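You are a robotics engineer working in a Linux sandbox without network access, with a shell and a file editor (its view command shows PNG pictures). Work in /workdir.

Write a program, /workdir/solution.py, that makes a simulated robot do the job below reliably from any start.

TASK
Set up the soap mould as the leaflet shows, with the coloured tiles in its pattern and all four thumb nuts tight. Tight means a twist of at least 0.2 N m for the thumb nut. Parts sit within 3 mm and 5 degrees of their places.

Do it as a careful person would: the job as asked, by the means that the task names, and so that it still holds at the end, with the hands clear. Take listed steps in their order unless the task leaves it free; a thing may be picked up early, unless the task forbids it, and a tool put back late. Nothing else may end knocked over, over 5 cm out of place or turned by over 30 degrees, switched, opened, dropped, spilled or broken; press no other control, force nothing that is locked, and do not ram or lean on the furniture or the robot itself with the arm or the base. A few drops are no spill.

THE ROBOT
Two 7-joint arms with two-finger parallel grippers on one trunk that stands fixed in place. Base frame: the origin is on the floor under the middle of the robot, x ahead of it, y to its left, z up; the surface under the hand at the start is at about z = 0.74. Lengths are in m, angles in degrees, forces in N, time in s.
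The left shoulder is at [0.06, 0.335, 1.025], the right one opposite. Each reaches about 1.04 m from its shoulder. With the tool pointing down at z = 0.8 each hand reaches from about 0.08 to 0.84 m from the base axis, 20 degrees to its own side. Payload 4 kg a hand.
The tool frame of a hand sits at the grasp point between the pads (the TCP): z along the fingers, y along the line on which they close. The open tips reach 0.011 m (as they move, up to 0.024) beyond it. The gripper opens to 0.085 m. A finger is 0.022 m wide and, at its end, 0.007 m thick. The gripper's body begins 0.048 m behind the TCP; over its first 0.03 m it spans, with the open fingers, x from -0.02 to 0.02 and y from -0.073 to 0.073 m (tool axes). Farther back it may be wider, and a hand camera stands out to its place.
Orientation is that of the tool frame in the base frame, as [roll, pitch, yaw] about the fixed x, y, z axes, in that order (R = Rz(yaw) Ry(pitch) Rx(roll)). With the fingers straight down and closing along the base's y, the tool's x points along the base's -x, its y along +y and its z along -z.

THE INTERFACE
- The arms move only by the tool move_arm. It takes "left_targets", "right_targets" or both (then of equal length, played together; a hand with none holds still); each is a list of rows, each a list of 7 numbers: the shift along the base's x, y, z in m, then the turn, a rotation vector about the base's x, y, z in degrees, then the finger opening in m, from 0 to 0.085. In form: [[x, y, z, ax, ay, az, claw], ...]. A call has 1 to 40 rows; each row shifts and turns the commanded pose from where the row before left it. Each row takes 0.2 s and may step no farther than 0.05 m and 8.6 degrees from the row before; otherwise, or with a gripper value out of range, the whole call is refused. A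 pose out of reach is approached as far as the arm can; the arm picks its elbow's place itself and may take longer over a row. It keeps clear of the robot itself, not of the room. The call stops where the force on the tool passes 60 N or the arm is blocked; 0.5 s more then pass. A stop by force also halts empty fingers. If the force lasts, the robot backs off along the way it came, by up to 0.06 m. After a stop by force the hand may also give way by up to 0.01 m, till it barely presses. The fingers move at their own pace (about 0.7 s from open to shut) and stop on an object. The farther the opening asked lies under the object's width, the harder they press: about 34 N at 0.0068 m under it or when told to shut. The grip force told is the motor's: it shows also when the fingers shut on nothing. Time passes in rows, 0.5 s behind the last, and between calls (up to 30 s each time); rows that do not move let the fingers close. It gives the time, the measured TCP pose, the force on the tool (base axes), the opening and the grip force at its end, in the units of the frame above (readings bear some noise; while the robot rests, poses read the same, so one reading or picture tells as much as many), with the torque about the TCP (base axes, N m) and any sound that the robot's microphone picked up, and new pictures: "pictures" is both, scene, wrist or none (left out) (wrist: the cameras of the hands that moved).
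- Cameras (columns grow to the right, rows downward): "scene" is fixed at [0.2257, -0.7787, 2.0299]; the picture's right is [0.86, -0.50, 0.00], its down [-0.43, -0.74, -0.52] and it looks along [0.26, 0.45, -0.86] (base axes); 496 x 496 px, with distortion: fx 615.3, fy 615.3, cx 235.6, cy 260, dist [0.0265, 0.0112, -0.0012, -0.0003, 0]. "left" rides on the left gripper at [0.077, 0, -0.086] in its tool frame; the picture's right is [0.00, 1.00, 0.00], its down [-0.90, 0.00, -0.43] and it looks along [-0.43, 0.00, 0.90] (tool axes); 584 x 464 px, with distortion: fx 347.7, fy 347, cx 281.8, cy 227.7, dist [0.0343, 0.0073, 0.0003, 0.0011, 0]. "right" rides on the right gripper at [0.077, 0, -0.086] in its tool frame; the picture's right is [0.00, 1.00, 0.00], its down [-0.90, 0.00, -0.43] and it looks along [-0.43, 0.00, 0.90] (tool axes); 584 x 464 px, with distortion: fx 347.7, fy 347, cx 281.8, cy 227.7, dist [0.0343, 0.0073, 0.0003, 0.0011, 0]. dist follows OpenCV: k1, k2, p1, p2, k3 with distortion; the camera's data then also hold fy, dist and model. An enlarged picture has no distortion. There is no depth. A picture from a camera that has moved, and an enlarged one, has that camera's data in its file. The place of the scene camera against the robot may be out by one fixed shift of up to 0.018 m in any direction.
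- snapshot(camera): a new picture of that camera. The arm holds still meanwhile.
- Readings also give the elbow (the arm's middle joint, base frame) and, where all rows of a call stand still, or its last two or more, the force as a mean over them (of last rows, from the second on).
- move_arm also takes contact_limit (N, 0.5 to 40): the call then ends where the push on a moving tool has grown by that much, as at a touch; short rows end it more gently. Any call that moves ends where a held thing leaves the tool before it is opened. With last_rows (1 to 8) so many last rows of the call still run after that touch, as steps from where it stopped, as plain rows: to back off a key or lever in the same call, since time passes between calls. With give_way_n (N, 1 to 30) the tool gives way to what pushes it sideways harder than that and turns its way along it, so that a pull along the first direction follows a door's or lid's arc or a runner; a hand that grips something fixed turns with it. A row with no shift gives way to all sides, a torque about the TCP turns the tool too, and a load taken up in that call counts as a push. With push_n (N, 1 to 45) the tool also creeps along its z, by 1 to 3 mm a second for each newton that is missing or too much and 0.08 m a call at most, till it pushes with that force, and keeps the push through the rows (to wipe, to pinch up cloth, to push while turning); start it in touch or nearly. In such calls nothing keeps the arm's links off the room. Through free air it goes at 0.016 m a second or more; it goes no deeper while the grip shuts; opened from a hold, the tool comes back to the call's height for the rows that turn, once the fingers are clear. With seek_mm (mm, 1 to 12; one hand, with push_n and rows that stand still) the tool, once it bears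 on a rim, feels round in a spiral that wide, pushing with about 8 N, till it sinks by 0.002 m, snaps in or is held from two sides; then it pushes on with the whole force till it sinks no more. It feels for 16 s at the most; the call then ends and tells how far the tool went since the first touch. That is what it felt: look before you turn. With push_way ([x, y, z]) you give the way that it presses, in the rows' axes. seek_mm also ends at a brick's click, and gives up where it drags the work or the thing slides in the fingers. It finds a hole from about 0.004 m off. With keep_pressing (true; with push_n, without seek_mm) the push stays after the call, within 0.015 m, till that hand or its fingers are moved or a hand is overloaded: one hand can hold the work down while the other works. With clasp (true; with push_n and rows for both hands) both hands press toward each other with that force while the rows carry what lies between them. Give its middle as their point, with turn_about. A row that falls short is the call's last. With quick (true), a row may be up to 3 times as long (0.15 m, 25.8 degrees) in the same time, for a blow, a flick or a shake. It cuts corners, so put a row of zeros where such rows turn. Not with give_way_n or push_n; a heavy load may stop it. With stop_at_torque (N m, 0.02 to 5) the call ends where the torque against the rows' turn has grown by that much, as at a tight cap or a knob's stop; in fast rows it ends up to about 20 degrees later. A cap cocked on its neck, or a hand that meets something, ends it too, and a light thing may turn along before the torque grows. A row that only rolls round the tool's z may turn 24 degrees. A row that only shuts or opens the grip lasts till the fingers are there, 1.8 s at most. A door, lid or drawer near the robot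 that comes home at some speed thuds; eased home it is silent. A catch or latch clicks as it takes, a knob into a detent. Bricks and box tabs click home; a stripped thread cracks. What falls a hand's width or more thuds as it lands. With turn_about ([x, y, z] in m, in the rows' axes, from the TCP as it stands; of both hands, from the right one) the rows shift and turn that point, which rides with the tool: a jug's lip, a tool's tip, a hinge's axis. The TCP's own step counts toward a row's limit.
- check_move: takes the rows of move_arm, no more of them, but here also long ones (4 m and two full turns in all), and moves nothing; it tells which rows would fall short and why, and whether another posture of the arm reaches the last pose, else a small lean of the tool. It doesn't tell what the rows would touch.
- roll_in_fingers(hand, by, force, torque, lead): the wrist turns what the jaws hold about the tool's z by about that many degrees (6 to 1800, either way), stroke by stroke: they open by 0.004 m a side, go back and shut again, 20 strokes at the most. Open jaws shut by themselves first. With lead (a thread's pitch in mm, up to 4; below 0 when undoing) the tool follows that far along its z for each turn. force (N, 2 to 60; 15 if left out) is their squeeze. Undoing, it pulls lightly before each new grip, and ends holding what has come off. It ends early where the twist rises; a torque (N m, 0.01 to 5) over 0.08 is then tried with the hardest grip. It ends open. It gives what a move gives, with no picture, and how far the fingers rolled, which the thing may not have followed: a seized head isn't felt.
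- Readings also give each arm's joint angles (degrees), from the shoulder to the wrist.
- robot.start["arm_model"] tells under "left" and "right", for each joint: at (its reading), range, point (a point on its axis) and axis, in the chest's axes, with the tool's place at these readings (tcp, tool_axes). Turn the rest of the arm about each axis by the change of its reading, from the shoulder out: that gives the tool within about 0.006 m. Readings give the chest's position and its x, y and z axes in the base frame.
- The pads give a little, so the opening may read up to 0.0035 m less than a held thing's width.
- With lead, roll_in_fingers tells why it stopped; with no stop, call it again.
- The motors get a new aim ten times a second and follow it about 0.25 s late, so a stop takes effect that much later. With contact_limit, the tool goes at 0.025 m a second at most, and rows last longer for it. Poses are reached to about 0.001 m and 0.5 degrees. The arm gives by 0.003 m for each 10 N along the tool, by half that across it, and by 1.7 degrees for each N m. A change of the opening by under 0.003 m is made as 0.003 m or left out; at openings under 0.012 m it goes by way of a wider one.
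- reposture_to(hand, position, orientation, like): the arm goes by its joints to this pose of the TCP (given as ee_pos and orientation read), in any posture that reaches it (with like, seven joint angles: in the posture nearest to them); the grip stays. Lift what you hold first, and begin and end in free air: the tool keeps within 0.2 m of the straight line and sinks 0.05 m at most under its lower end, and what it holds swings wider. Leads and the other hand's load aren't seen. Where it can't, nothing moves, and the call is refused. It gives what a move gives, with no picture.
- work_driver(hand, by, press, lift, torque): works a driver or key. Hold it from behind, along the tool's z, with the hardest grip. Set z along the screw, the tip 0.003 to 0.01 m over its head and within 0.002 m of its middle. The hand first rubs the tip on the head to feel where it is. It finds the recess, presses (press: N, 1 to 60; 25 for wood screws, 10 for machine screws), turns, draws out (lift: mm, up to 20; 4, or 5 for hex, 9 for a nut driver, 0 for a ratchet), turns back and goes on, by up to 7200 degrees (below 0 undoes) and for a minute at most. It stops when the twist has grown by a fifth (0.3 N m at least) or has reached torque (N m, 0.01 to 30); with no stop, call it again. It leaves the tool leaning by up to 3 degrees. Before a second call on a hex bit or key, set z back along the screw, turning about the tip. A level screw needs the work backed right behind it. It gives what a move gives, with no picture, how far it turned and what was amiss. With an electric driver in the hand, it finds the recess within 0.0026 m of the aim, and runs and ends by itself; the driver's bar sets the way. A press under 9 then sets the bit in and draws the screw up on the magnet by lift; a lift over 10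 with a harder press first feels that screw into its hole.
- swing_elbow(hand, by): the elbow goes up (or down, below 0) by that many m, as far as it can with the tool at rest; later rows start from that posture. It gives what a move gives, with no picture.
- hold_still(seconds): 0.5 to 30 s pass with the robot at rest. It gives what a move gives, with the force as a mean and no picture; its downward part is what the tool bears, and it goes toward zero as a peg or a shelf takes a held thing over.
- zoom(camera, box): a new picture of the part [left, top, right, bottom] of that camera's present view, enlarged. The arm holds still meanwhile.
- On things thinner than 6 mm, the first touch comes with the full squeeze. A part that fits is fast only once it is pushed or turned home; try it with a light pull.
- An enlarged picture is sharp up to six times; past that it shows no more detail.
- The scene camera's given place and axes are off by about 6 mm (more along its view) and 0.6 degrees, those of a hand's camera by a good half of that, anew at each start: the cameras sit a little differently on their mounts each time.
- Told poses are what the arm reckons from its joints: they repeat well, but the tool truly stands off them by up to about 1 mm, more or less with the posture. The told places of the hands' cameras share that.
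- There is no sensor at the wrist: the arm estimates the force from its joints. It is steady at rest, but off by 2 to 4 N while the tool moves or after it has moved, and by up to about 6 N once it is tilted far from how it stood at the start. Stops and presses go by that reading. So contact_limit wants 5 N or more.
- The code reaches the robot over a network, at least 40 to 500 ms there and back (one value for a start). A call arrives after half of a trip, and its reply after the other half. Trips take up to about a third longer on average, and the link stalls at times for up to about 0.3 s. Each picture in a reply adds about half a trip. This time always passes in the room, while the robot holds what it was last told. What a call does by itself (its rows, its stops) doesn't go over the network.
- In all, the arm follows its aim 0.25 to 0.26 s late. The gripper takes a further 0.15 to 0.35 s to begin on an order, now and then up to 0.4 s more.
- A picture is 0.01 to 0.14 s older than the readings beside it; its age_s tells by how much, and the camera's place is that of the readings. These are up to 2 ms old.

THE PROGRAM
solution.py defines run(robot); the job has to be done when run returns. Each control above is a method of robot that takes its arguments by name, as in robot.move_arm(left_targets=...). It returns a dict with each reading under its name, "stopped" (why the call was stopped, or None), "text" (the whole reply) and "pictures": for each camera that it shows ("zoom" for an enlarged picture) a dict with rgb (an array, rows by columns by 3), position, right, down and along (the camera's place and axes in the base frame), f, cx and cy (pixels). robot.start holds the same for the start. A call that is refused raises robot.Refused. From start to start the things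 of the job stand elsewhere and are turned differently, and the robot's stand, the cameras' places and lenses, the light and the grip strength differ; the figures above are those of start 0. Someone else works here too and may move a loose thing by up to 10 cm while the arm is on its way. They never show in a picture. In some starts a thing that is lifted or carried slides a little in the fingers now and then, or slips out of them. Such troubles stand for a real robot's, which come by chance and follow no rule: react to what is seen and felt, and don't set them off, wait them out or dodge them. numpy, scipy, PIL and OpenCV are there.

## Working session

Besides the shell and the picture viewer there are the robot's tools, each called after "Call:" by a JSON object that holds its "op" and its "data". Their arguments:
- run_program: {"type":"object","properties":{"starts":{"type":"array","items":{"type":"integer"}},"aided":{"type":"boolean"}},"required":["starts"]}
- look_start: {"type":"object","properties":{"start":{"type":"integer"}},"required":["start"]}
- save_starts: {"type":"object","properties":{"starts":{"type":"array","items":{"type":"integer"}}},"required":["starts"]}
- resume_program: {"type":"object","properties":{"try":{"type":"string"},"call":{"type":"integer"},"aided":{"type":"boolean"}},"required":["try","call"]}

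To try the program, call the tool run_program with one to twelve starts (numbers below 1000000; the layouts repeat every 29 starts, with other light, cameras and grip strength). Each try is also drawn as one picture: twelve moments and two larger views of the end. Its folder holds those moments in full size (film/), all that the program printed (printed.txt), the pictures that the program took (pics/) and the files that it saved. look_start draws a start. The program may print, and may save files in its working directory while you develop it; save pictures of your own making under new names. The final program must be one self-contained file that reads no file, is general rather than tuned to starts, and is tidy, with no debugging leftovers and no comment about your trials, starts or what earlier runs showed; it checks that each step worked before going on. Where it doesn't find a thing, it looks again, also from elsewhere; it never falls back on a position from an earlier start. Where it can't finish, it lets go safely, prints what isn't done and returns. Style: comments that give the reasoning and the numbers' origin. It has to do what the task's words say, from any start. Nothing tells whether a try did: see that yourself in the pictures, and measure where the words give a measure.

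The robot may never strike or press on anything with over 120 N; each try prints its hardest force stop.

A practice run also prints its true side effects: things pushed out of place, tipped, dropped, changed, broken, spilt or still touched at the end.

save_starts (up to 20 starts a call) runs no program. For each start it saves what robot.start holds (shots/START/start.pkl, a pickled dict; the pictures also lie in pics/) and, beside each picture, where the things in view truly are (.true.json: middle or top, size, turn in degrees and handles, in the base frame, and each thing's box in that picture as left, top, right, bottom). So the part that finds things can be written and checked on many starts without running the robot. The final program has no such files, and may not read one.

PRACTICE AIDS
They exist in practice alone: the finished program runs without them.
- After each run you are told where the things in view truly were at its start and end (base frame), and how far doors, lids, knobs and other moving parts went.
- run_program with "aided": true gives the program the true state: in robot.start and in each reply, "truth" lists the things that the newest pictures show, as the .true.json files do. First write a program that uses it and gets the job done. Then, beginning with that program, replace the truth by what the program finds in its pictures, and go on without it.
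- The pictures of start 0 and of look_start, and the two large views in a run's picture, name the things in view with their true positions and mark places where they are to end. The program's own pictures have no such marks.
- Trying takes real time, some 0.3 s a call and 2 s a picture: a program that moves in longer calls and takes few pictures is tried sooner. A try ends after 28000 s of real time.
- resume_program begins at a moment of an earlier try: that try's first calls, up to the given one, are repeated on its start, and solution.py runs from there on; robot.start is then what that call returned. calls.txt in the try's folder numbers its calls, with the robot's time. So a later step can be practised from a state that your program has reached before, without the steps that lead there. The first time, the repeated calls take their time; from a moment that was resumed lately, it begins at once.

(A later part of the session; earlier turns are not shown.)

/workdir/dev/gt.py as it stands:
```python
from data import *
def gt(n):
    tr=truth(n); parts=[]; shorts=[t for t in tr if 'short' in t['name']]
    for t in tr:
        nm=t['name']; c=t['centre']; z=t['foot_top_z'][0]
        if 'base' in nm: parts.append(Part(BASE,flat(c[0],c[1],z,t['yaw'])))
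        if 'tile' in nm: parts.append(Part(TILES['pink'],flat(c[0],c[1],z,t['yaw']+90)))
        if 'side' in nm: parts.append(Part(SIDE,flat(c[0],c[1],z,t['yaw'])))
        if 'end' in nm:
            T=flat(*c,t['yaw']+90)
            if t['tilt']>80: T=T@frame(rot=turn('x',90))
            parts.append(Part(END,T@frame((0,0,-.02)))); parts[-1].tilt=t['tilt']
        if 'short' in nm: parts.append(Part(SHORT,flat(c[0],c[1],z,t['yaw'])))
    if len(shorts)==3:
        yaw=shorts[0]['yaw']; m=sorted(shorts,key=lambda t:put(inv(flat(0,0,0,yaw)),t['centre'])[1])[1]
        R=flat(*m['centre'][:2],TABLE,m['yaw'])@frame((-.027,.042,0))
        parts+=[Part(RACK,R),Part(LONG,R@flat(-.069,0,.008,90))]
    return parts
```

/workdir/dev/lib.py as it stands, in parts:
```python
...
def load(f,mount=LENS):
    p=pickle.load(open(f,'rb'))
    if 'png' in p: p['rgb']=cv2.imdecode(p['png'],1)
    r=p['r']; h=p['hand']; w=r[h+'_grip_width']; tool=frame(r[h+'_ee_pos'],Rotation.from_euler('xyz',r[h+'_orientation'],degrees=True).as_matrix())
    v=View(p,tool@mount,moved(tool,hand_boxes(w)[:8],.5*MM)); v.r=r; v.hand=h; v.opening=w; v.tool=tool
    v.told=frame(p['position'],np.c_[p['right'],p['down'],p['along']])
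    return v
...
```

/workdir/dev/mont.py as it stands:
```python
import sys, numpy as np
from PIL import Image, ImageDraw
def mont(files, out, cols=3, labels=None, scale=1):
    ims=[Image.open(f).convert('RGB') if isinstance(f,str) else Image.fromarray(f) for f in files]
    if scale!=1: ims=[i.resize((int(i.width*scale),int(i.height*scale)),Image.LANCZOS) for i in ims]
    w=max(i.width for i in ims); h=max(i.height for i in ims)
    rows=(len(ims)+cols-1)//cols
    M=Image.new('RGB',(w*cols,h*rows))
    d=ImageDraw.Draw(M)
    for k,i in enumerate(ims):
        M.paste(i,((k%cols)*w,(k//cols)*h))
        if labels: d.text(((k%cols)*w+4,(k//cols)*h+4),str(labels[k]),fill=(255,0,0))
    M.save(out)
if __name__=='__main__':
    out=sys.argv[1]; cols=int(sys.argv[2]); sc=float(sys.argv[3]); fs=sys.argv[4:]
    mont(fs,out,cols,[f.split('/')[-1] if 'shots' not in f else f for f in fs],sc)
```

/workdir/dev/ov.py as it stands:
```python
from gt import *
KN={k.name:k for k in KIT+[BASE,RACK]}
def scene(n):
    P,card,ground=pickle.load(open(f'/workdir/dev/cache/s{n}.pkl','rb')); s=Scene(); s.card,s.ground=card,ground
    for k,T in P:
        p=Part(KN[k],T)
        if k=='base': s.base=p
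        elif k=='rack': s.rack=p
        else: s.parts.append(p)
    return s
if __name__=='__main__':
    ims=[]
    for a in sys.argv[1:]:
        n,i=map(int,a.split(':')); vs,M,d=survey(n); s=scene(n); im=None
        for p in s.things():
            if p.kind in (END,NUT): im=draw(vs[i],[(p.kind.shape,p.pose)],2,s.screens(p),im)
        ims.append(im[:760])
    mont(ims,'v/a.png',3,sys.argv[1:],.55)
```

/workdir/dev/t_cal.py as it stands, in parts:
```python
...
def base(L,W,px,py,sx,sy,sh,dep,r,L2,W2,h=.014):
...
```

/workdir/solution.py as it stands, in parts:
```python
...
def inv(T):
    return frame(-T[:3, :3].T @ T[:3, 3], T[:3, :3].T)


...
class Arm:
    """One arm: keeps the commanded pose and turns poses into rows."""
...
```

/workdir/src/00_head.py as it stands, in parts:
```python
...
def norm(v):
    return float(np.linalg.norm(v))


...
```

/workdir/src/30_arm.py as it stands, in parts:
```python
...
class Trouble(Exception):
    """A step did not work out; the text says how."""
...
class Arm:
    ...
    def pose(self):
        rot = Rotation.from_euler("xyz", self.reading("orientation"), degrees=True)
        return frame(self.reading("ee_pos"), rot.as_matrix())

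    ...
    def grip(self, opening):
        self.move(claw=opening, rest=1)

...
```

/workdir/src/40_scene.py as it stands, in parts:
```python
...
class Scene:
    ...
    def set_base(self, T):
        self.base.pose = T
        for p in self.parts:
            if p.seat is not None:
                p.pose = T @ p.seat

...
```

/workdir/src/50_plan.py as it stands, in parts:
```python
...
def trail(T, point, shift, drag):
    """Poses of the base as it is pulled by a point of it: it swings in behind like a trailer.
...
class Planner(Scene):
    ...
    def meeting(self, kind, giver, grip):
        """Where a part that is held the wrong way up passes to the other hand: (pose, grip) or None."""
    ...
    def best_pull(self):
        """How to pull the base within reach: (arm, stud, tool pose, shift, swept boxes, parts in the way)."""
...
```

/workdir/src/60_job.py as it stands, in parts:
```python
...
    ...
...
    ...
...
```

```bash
        home = frame((0.38, 0.5 * arm.side, 1.08), leaning(90 * arm.side))
        if norm(arm.pose[:3, 3] - home[:3, 3]) > 0.015:
            self.travel(arm, home, alone=False)

    def sweep(self, arm, x=0.6, distance=0.42):
        """Views of an arm's half of the table; the picture's long side lies along x."""
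        views = []
        for y in (0.46, 0.23, 0.0):
            rot = leaning(90 * arm.side, (0, -12 * arm.side))
            self.travel(arm, arm.facing((x, y * arm.side, TABLE), rot, distance, -13.5), WIDE_OPEN)
            views.append(arm.look())
        return views

    def circle(self, point, distance, count=3):
        """Views of a point from several sides."""
        arm, poses = self.viewpoints(point, distance, count)
        views = []
        for T in poses:
            self.travel(arm, T, WIDE_OPEN)
            views.append(arm.look())
        return views

    def inspect(self, part):
        """Measure how a part lies, with its height and tilt, from close by."""
        views = self.circle(part.middle, 0.26)
        for doubt in (10, 3):
            T, share = self.sharpen(part.kind, views, part.pose, part, doubt=doubt, count=3)
            note("inspect", part, S(gap(part.pose, T)), share, T[2])  #dev
            part.pose = T
        part.state = "known" if share > 0.7 else "moved"

    def find_again(self, part):
        """Look for a part round where it was, then all over the table."""
        spot = np.r_[part.middle[:2], TABLE]
        looks = [lambda: self.circle(spot, 0.38), lambda: self.sweep(self.arms[0]) + self.sweep(self.arms[1]),
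                 lambda: self.circle(self.base.middle, 0.3, 4)]
        for look in looks:
            views = look()
            for fallen in (False, True)[part.state == "fallen":]:
                T = self.find(part.kind, views, part, fallen=fallen)
                if T is not None:
                    part.pose, part.state = T, "seen" if fallen else "known"
                    return
        raise Trouble(f"the {part} is nowhere to be seen")

    def pick(self, arm, part, grip):
        note("===== pick", part, arm.hand, grip.lean, grip.proper, grip.width)  #dev
        part.state = "moved"        # until it is felt between the fingers
        self.travel(arm, raised(part.pose @ grip.tool), grip.width + 2 * PLAY)
        T, share, _ = fit([arm.look()], part.kind.shape, part.pose, sliding(part.pose, 5, 3 * (part.kind is not NUT)),
                          self.screens(part))
        note("sight", S(gap(part.pose, T)), share)  #dev
        if share < 0.7:
            raise Trouble(f"the {part} is no longer where it was")
        part.pose = T
        self.close_on(arm, part, grip, UP)
        arm.move(shifted(arm.aim, UP * 0.02), step=0.01)

    def close_on(self, arm, part, grip, back):
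        """Go in on a part, against the direction back, and grip it."""
        tool = part.pose @ grip.tool
        arm.aim = arm.pose
        arm.move(shifted(tool, back * 0.035))
        arm.go(shifted(tool, arm.aim[:3, 3] - arm.pose[:3, 3]), contact_limit=10)
        if norm(arm.pose[:3, 3] - tool[:3, 3]) > 4 * MM:
            raise Trouble(f"the fingers met something on the way to the {part}")
        arm.grip(0.0)
        miss = gap(tool, arm.pose)
        note("grip", arm.opening, S(miss))  #dev
        if abs(arm.opening - grip.width) > 2 * MM:
            arm.grip(grip.width + 2 * PLAY)
            raise Trouble(f"the {part} is not between the fingers")
        # The pads centre and square the part; only a miss along their faces remains.
        arm.part, arm.way, arm.held = part, grip, inv(grip.tool @ frame(miss[:3] * (1, 0, 1)))

    def let_go(self, arm, play=PLAY, back=UP):
        part, arm.part = arm.part, None
        part.pose = arm.pose @ arm.held
        arm.grip(arm.way.width + 2 * play)
        arm.aim = arm.pose
        arm.move(raised(shifted(arm.aim, back * 0.06)), rest=1)

    def set_down(self, arm, pose):
        """Stand the held part at a free spot. It is let go only when the table bears it."""
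        part, tool = arm.part, pose @ inv(arm.held)
        note("set down", part, pose[:3, 3], heading(pose))  #dev
        self.travel(arm, raised(tool, arm.load))
        arm.move(shifted(tool, UP * 0.025))
        arm.go(shifted(tool, -UP * 0.006), step=0.003, contact_limit=8)
        note("touch", S(gap(tool, arm.pose)))  #dev
        part.state = "moved"
        self.let_go(arm)
        T, share, _ = fit([arm.look()], part.kind.shape, pose, sliding(pose, 6, 4), self.screens(part))
        note("stands", S(gap(pose, T)), share)  #dev
        part.pose, part.state = T, "known" if share > 0.7 else "fallen"

    def hand_over(self, giver):
        """Pass a part that is held the wrong way up to the other hand, which takes it by its top."""
        part, taker = giver.part, self.arms[giver is self.arms[0]]
        pose, grip = self.meeting(part.kind, giver, giver.way)
        self.travel(giver, pose @ inv(giver.held))
        part.pose = giver.pose @ giver.held
        back = part.pose[:3, 2]
        self.travel(taker, shifted(part.pose @ grip.tool, back * 0.07), grip.width + 2 * PLAY, alone=False)
        giver.move(rest=1)
        T, share, _ = fit([taker.look()], part.kind.shape, part.pose, spread(4, 3),
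                          moved(giver.pose, hand_boxes(giver.opening), MM))
        note("offered", S(gap(part.pose, T)), share)  #dev
        if share > 0.7:
            part.pose = T
        try:
            self.close_on(taker, part, grip, back)
        except Trouble:
            taker.move(shifted(taker.pose, back * 0.08))
            raise
        self.let_go(giver, 4 * MM, -giver.pose[:3, 2])
        self.park(giver)
        return taker


# --------------------------------------------------------------------- job

# Little sideways moves (mm, along and across the part) that feel for a pocket, a stud or a groove.
RING = [(1.6, 0), (0, 1.6), (-1.6, 0), (0, -1.6), (1.6, 0), (0, 0)]
CROSS = [(0, 1.5), (0, 0), (2.2, 0), (-2.2, 0), (0, 0), (0, -1.2), (0, 0)]
LINE = [(2.2, 0), (-2.2, 0), (0, 0)]
# Height over its seat at which a part meets the mould, how far aside it is landed, how it feels.
# A board that lands beside its grooves bears on both sides and is levelled by that.
ENTRY = {SIDE: (50.3, 0, RING), END: (40, -2.5, CROSS), SHORT: (40, -2.5, CROSS), LONG: (40, 0, LINE),
         NUT: (10.3, 0, RING)}
SEAT = 14.7     # the deck as the boards feel it; the pockets are 3 deep


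class Slot:
    """A place on the base for one part; its seats are the ways round in which that may sit."""

    def __init__(self, kind, x, y, z, yaws):
        self.kind, self.part = kind, None
        self.seats = [flat(x * MM, y * MM, z * MM, yaw) for yaw in yaws]

    @property
    def filled(self):
        return self.part is not None and self.part.seat is not None

    def __str__(self):
        x, y = self.seats[0][:2, 3] / MM
        return f"{self.kind.name} at ({x:.0f}, {y:.0f}) mm on the base"


def slots(pattern):
    """All places in the order of the leaflet's steps."""
    return [*(Slot(TILES[colour], x, y, SEAT - 3, (90, -90)) for colour, (x, y) in zip(pattern, POCKETS)),
            Slot(SIDE, 0, 70, SEAT, [180]), Slot(SIDE, 0, -70, SEAT, [0]),
            *(Slot(END, x, 0, SEAT, (90, -90)) for x, width in GROOVES if width > 10),
            *(Slot(SHORT, x, 0, SEAT, (90, -90)) for x, width in GROOVES if width < 10),
            Slot(LONG, 0, 0, SEAT, (0, 180)),
            *(Slot(NUT, x, y, SEAT + 40, range(0, 360, 90)) for x, y in STUDS)]


class Job(Hands):

    def __init__(self, robot):
        super().__init__(robot)
        self.slots = []

    def survey(self):
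        views = []
        for arm in self.arms:
            views += self.sweep(arm)
            arm.calibrate(views[-3:])
        self.read_leaflet()
        missing = self.take_stock(views)
        for arm, (x, distance) in itertools.product(self.arms, ((0.5, 0.33), (0.68, 0.36))):
            if missing:
                note("missing", [kind.name for kind in missing])  #dev
                more = self.sweep(arm, x, distance)
                views += more
                missing = self.take_stock(more)
        if BASE in missing or RACK in missing:
            raise Trouble("the base or the rack is nowhere to be seen")
        self.map_ground(views)

    def read_leaflet(self):
        arm = self.arms[1]
        for x, y, z in ((0.62, -0.1, 1.08), (0.6, 0.08, 1.1), (0.62, -0.28, 1.08), (0.52, -0.05, 1.15)):
            self.travel(arm, frame((x, y, z), leaning(0, (30, 0))))
            view = arm.look()
            card = find_card(view)
            pattern = card is not None and read_pattern(view, card)
            if pattern:
                self.card, self.slots = moved(card, CARD), slots(pattern)
                return
        raise Trouble("the leaflet cannot be read")

    def sight_base(self, view, hidden=()):
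        """Measure the base anew in a view; the parts on it count as well."""
        loose = [b for p in self.parts if p.seat is None and p not in [a.part for a in self.arms] for b in p.solids]
        T, share, count = fit([view], self.mould(), self.base.pose, spread((3, 3, 1), (0, 0, 1)), [*hidden, *loose])
        note("base", S(gap(self.base.pose, T)), share, count)  #dev
        if share < 0.6:
            self.base.state = "moved"
            raise Trouble("the base is no longer where it was")
        self.set_base(T)

    def find_base(self):
        views = self.circle(self.base.middle, 0.4)
        T = self.find(BASE, views, self.base, *(p for p in self.parts if p.seat is not None))
        if T is None:
            raise Trouble("the base is nowhere to be seen")
        # The base looks the same both ways round, and it cannot have turned that far.
        self.set_base(T @ flat(0, 0, 0, 180 * round(heading(inv(T) @ self.base.pose) / 180)))
        self.base.state = "known"

    def pull_base(self):
        """Slide the base by one of its studs until the hands can work all over it."""
        pull = self.best_pull()
        if pull is None:
            raise Trouble("there is no room to pull the base nearer")
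        arm, stud, tool, shift, swept, in_way = pull
        note("===== pull", arm.hand, shift, [str(p) for p in in_way])  #dev
        if in_way:
            return self.relay(in_way[0], (), swept)
        before = self.base.pose
        self.travel(arm, raised(tool), 0.022)
        self.sight_base(arm.look())
        tool = shifted(tool, put(self.base.pose, stud) - put(before, stud))
        arm.aim = arm.pose
        arm.go(tool, contact_limit=10)
        arm.grip(0.0)
        start = arm.pose
        try:
            if abs(arm.opening - 0.006) > 2 * MM:
                raise Trouble("the stud is not between the fingers")
            # It slides at about 8 N; much more means that it has met something.
            arm.go(shifted(arm.aim, shift), step=0.004, contact_limit=25)
        finally:
            arm.grip(0.022)
            gone = (arm.pose - start)[:3, 3] * (1, 1, 0)
            self.set_base(trail(self.base.pose, stud, gone, 0.11)[-1])
            self.base.state = "moved"
            note("pulled", gone, self.base.pose[:3, 3], heading(self.base.pose))  #dev

    def relay(self, part, ways, keep_free=()):
        """Move a part to a spot from which one of the ways (cost, arm, grip) can take it."""
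        options = [(grip.cost, arm, grip) for grip in grips(part.kind, part.pose[2, :3]) for arm in self.arms]
        for _ in range(6):
            best = self.best_pick(part, options)
            if best is None:
                break
            _, arm, grip = best
            pose, serves = self.spot(arm, part, grip, ways, keep_free)
            if serves:
                self.pick(arm, part, grip)
                return self.set_down(arm, pose)
            options = [way for way in options if way[2] is not grip or way[1] is not arm]
        raise Trouble(f"no hand can bring the {part} to where it is needed")

    def advance(self, slot):
        """Take the next step toward filling a slot."""
        loose = [p for p in self.parts if p.kind is slot.kind and p.seat is None]
        if not loose:
            self.parts.append(Part(slot.kind, self.rack.pose))
            self.parts[-1].state = "moved"
            return
        ways = self.fitting_grips(loose[0], slot)
        if self.shortfall(self.base.pose) > 0.008 and (slot.kind is NUT or not ways):
            return self.pull_base()
        if not ways:
            raise Trouble("no hand has room at the seat")
        picks = [(self.best_pick(p, ways) if p.upright else None, p) for p in loose]
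        best, part = min(picks, key=lambda pick: (pick[0] or (1000 + (not pick[1].upright),))[0])
        if part.state == "seen" and (part.kind is END or not part.upright or levelled(part.kind, part.pose)[1]):
            return self.inspect(part)
        if not part.upright:
            passing = self.passing_grips(part)
            best = self.best_pick(part, passing)
            if best is None:
                return self.relay(part, passing)
        elif best is None:
            return self.relay(part, ways)
        _, arm, grip = best
        self.pick(arm, part, grip)
        if not grip.proper:
            arm = self.hand_over(arm)
        seat = self.fitting(arm, part, arm.way, slot)[1]
        if self.fitting(arm, part, arm.way, slot)[0] == np.inf:
            return self.set_aside(arm, ways)
        self.insert(arm, seat)
        slot.part = part
        if part.kind is NUT:
            self.screw(arm, seat)
        else:
            self.let_go(arm, 5 * MM)
            self.confirm(arm.look(), part, seat)

    def set_aside(self, arm, ways=()):
        pose, _ = self.spot(arm, arm.part, arm.way, ways)
        if pose is None:
            raise Trouble(f"there is no free spot for the {arm.part}")
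        self.set_down(arm, pose)

    def insert(self, arm, seat):
        """Bring the held part down into its seat, feeling for it; it stays in the fingers."""
        part, kind = arm.part, arm.part.kind
        entry, aside, pattern = ENTRY.get(kind, (3, 0, RING))
        entry *= MM

        def tool(height, across=0.0):
            return self.base.pose @ seat @ frame((0, across * MM, height)) @ inv(arm.held)

        def height():
            return (inv(self.base.pose @ seat) @ arm.pose @ arm.held)[2, 3]

        for width in (1.0, 1.7):
            self.travel(arm, raised(tool(0), arm.load))
            view = arm.look()
            if kind.tile or kind is NUT:
                # A round boss may squeeze along the pads, and any part may have slid down in them.
                T, share, _ = fit([view], kind.shape, arm.pose @ arm.held, spread((6, 6, 9), (0, 5, 3) if kind.tile else 0) * (1, .08, 1, 1, 1, 1) if kind.tile else spread((4, 4, 9), 0))
                note("in hand", S(gap(arm.pose @ arm.held, T)), share)  #dev
                if share > 0.6:
                    arm.held = inv(arm.pose) @ T
            self.sight_base(view, moved(arm.pose, arm.load, 2 * MM))
            arm.aim = arm.pose
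            # A part that has slid hangs lower than reckoned, by up to 16 mm.
            arm.settle(tool(entry + 0.018, aside))
            over = arm.aim
            touched = arm.go(shifted(over, -UP * (height() - entry + 0.0035)), step=0.0015, contact_limit=7)
            note("land", bool(touched), (height() - entry) * 1e3, arm.reading("contact_force"))  #dev
            # The arm gives 0.3 mm for each N: 2.5 mm too deep keep it pressing with about 8 N.
            middle = frame((*over[:2, 3], arm.aim[2, 3] - 0.0025 * bool(touched)), over[:3, :3])
            axes = (self.base.pose @ seat)[:3, :3]
            arm.go(middle, *(shifted(middle, axes @ (width * x, width * y - aside, -1.5 * (k + 1) / len(pattern)) * MM)
                             for k, (x, y) in enumerate(pattern)), step=0.0011)
            note("swept", (height() - entry) * 1e3, (arm.pose[2, 3] - arm.aim[2, 3]) * 1e3, arm.reading("contact_force"))  #dev
            if kind.tile:
                return
            touched = height() > 0.008 and kind is not NUT and arm.go(shifted(arm.aim, -UP * (height() - 0.004)), step=0.004, contact_limit=10)
            touched = touched or arm.go(shifted(arm.aim, -UP * (height() + 0.004)), step=0.0015, contact_limit=10)
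            note("bottom", bool(touched), height() * 1e3, arm.reading("contact_force"))  #dev
            # A board that is held up stands 20 mm high or more; a nut's thread begins 5 mm over its seat.
            if height() < (0.008 if kind is NUT else 0.018):
                if kind in (SIDE, END):
                    # The play is taken out outward, which leaves the most room for what comes between.
                    outward = self.base.pose[:3, :3] @ unit(seat[:3, 3] * (1, 1, 0))
                    arm.go(shifted(arm.aim, outward * 0.0018 + UP * 0.003 * (not touched)), step=0.001)
                return
        raise Trouble(f"the {kind.name} does not go in")

    def off_seat(self, views, part, seat):
        """A part's pose as seen in some views, and whether that is off its seat."""
        place = self.base.pose @ seat
        T, share, count = fit(views, part.kind.shape, place, spread((3, 3, 5), (3, 3, 2)), self.screens(part))
        miss = np.abs(gap(place, T))
        note("seated", part, S(gap(place, T)), share, count)  #dev
        return T, share < 0.7 or (miss > spread((2.3, 2.3, 2.3), 3.5)).any()

    def confirm(self, view, part, seat):
        """See that a part that was just let go sits right; if not, it counts as loose."""
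        part.state = "fallen"
        self.sight_base(view, moved(np.eye(4), part.bulk, 3 * MM))
        T, off = self.off_seat([view], part, seat)
        if off:
            views = self.circle(self.base.middle, 0.3)
            T, off = self.off_seat(views, part, seat)
        if off:
            raise Trouble(f"the {part} does not sit right")
        part.seat, part.pose, part.state = seat, self.base.pose @ seat, "known"

    def screw(self, arm, seat):
        """Turn the nut down, stroke by stroke, until it is tight."""
        nut, turned, stops = arm.part, 0.0, 0
        nut.seat, nut.pose, arm.part = seat, self.base.pose @ seat, None
        centre = arm.pose[:3, 3]
        centre[2] = nut.pose[2, 3] + 0.007 + tip_depth(NUT.width)
        for stroke in range(20):
            before = arm.wound_now
            angle = before + 150
            n = int(np.ceil(angle / 20))
            stopped = arm.play([[0, 0, 0, *(arm.aim[:3, 2] * angle / n), 0.0]] * n, stop_at_torque=0.25)
            turned += before - arm.wound_now
            note("stroke", stroke, before - arm.wound_now, turned, stopped, arm.pose[:3, 3] - centre, arm.opening, arm.reading("ft_torque"))  #dev
            stops += bool(stopped)
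            if stopped:
                arm.aim = arm.pose
                arm.play([[0, 0, 0, *(arm.aim[:3, 2] * 4), 0.0]] * 6)
                note("slip", arm.pose[:3, 3] - centre, arm.opening, arm.reading("ft_torque"))  #dev
            arm.grip(0.036)
            if stops > 2:
                break
            arm.aim = arm.pose
            angle = 150 - arm.wound_now
            n = int(np.ceil(angle / 23))
            upright = frame(centre, leaning(twist_and_lean(arm.pose)[0]))
            arm.move(upright)
            arm.play([[0, 0, 0, 0, 0, angle / n, 0.036]] * n + [[0, 0, 0, 0, 0, 0, 0.0]])
            arm.aim, arm.claw = frame(centre, turn("z", angle) @ upright[:3, :3]), 0.0
        arm.aim = arm.pose
        arm.move(raised(shifted(arm.aim, UP * 0.06)), rest=1)
        self.off_seat([arm.look()], nut, seat)

    def recover(self):
        """Empty the hands, and find what is not where it was."""
        for arm in self.arms:
            if arm.part is not None:
                self.set_aside(arm)
        if self.base.state == "moved":
            self.find_base()
        for part in self.parts:
            if part.state in ("moved", "fallen"):
                self.find_again(part)

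    def fill(self, slot):
        troubles = 0
        for _ in range(25):
            try:
                self.recover()
                self.advance(slot)
            except Trouble as trouble:
                print(f"{slot}: {trouble}")
                note("TROUBLE", trouble)  #dev
                troubles += 1
            if slot.filled:
                return
            if troubles > 6:
                break
        raise Trouble(f"the {slot} could not be fitted")

    def finish(self):
        for arm in self.arms:
            self.park(arm)


def run(robot):
    job = Job(robot)
    try:
        job.survey()
        for slot in job.slots:
            checkpoint(job)  #dev
            job.fill(slot)
    except Trouble as trouble:
        print(f"Given up: {trouble}")
    job.finish()
EOF
python - <<'EOF'
s=open('/workdir/src/40_scene.py').read()
s=s.replace("flips=(np.eye(4),), doubt=4):","flips=(np.eye(4),), doubt=4, count=2):").replace("in the two views nearest to it","in the views nearest to it").replace("norm(v.eye - middle))[:2] or views","norm(v.eye - middle))[:count] or views")
s=s.replace('''                upright = np.abs(start[2, :3]) > 0.7
                doubts = spread(np.where(upright, 4 * free, doubt), np.where(upright, doubt, 4 * free))
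                pose, share, count = fit(views, kind.shape, start, doubts, self.screens(*but))''','''                doubts = sliding(start, doubt, 4, 4 * (free or count > 2))
                pose, share, edges = fit(views, kind.shape, start, doubts, self.screens(*but))''').replace("fits.append((count * (share","fits.append((edges * (share")
s=s.replace('''def levelled(''','''def sliding(T, mm, degrees, else_=0):
    """The doubt of a pose that may have slid and turned on the table; else_ is that of height and tilt."""
    upright = np.arange(3) == np.abs(T[2, :3]).argmax()
    return spread(np.where(upright, else_, mm), np.where(upright, degrees, else_))


def levelled(''')
open('/workdir/src/40_scene.py','w').write(s)
EOF
cd dev; cat >> t_q7.py <<'EOF'
class L: last={'chest position':[0,0,1.025]}
E={1:[],-1:[]}
for f in glob.glob('/workdir/runs/019_start4[1-6]/p*.pkl'):
    p=pickle.load(open(f,'rb')); r=p['r']; h=p['hand']; L.last=r; a=Arm(L,h); E[a.side].append(wrap(a.wound(a.pose)-a.wound_now))
for s in E: print(s,np.percentile(E[s],[0,2,25,50,75,98,100]).round())
EOF
python t_q7.py | tail -2
```

```text
1 [-34. -25.  -8.  -3.   3.  20.  33.]
-1 [-65. -42. -13.  -4.   6.  30.  39.]
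```

```bash
cd /workdir; cd dev; cat > dry.py <<'EOF'
import lib
from ov import *
import time
class Rb:
    start=pickle.load(open('/workdir/shots/0/start.pkl','rb'))
class Dry(Job):
    def pick(s,arm,part,grip):
        s.log.append(f'{part.kind.name[:2]}{arm.hand[0].upper()}{grip.lean or ""}{"" if grip.proper else "*"}'); arm.part,arm.way,arm.held=part,grip,inv(grip.tool)
    def set_down(s,arm,pose): s.log[-1]+=f'>({pose[0,3]:.2f},{pose[1,3]:.2f})'; arm.part.pose=pose; arm.part.state='known'; arm.part=None
    def hand_over(s,giver):
        t=s.arms[giver is s.arms[0]]; pose,grip=s.meeting(giver.part.kind,giver,giver.way); s.log[-1]+='~'
        t.part,t.way,t.held=giver.part,grip,inv(grip.tool); giver.part=None; return t
    def insert(s,arm,seat): p=arm.part; p.seat=seat; p.pose=s.base.pose@seat; arm.part=None
    def let_go(s,*a): pass
    def confirm(s,*a): pass
    def screw(s,*a): pass
    def inspect(s,p): p.state='known'
    def find_again(s,p): raise Trouble('missing')
    def pull_base(s):
        pull=s.best_pull()
        if pull is None: raise Trouble('nopull')
        arm,stud,tool,shift,swept,in_way=pull
        if in_way: return s.relay(in_way[0],(),swept)
        s.log.append(f'PULL{norm(shift)*100:.0f}'); s.set_base(trail(s.base.pose,stud,shift,.11)[-1])
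Arm.look=lambda s:None
def make(n):
    j=Dry(Rb); sc=scene(n); j.__dict__.update(sc.__dict__); j.log=[]
    j.slots=slots([dict(y='yellow',b='blue',g='green',p='pink')[c] for c in 'ybgppgby']); return j
def play(j):
    for slot in j.slots:
        try:
            for _ in range(8):
                j.advance(slot)
                if slot.filled: break
            else: j.log.append('LOOP')
        except Trouble as t: j.log.append(f'!!{t}')
if __name__=='__main__':
    for n in map(int,sys.argv[1:]):
        j=make(n); t=time.time(); play(j); print(n,f'{time.time()-t:.0f}s',*j.log,flush=True)
EOF
(OMP_NUM_THREADS=1 timeout 550 python dry.py $(seq 29 40) > /tmp/a.txt 2>&1 & OMP_NUM_THREADS=1 timeout 550 python dry.py $(seq 41 52) > /tmp/b.txt 2>&1; wait); cat /tmp/a.txt /tmp/b.txt
```

```text
29 3s yeR blR grR piR piR grR48>(0.48,-0.16) grR blR24 yeR grL grL enL enL12 shL shL shL loL PULL3 thR thR thR thR24>(0.48,-0.16) thL
30 3s yeR blR grL12 piR piR grR24*>(0.48,-0.12) grR blR12 yeR12 grL grR24 enL24 enL shL24 shL12 shL12 loL12 PULL12 thR thR thR thR
31 2s yeR blR grR piR piR grR blR yeR12 grL grR12 enL12 enL shL shL shL loL thR thR thR>(0.48,-0.12) thL thR
32 3s yeR blR grR piR piR grR12 blR yeR grL grL enL enR24 shL shL shL loL thR thR thR thR>(0.48,-0.16) thL
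33 3s yeR blR grR piL piR grR blR24*>(0.48,-0.12) blR yeR12 grL grL enL12 enL shL shL shL loL PULL3 thR thR thL thR
34 3s yeR blR grR piL piR grR blR yeR grL grL enL enL shL shL shL loL thR>(0.48,-0.12) thL thR thR12>(0.48,-0.12) thL thR12>(0.48,-0.12) thR
35 7s yeR12 blL grL piR24 piR24 grR24 blR36 yeR36 grL !!nopull enL24 !!no hand can bring the end board to where it is needed shL12 shL12 shL12 loL12 !!nopull !!nopull !!nopull !!nopull
36 3s yeR blR grR piR piR grR24 blR yeR12*>(0.38,-0.12) yeR grL grL enL enL shL shL shL loL thR thR thR thR12>(0.38,-0.12) thR
37 3s yeR blR grR piR piL grL blR yeR grL grL enL enL shL shL shL loL thL thR thL thR
38 6s yeR blR grR24 piL24 piR grR24 blR24 yeR>(0.48,-0.12) yeL36 grL grL24 enL enL36 shL shL12 shL24 loL12 thL>(0.48,0.18) PULL14 thR thL thR thR>(0.48,-0.16) thL
39 3s yeL blL grL piL piR grR blR yeR12 grL grL enL enL shL shL shL loL thR thR thR>(0.48,-0.12) thL thR>(0.48,-0.12) thL
40 2s yeR blR grR piR piR12 grR12 blR yeL grL grL enL12 enL12 shL shL shL loL thR thR thL thR12>(0.44,-0.12) thR
41 2s yeR blR grL piL piR grL blR yeR grL grL enL enL shL shL shL loL thR thR thL thR
42 3s yeR blR grR12 piL piR12 grR24*>(0.52,-0.12) grR12 blR12 yeR36*>(0.52,-0.12) yeL12 grL grR36 enL24 enL12 shL12 shL12 shL12 loL12 PULL16 thR thR thR thR
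43 2s yeR blR grR piR piR grR blR yeR grL grL enR enL shL shL shL loL thR thR thR thR
44 3s yeR blR grR piR piR12 grR blR yeR grL grL enL enL*>(0.36,0.14) enL*~ shL shL shL loL thL thR thR thR
45 4s yeR36>(0.48,-0.02) yeL24 blL grL piR piR12>(0.48,-0.18) piL12 grL36 blL12 yeR12 grL grL PULL12 enL !!no hand can bring the end board to where it is needed shL shL shL loL thL thR thR12>(0.48,-0.12) thL thL24>(0.48,0.24) thL
46 3s yeR blR grL piR piL12 grR blR12 yeR24 grL grL enL enL12*>(0.48,0.12) enL*~>(0.48,-0.16) enL shL shL shL12 loL thR thR thR>(0.48,-0.16) thL thR
47 2s yeR blR grR piR24 piR36 grR blR yeR grL grR enL24 enL shR12 shL12 shL loL thR thR thR thR
48 4s yeR blR grR piR12 piR36*>(0.52,-0.18) piR grR blR yeR grR grL36 enL36 enL shR24 shL24 shL12 loL12 PULL8 thR thR thR thR24>(0.48,-0.12) thR
49 4s yeR blR grR piR piR grL24 blR12 yeR grL grL enL12 enL*~ shL shL shL loL !!nopull !!nopull !!nopull !!nopull
50 2s yeR blR grR piR piR grR blR yeR grL grR12 enL24 enL shL12 shL shL loL thR thR thL thR
51 2s yeR blR grR piR piR grR blR yeR grL grR12 enL12 enL shL12 shL shL loL thR thR thR12>(0.48,-0.12) thL thR
52 2s yeR blR grR piR piR grR12 blR yeR grL grL enL enL shL shL shL loL thR thR thR>(0.42,-0.12) thL thR
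```

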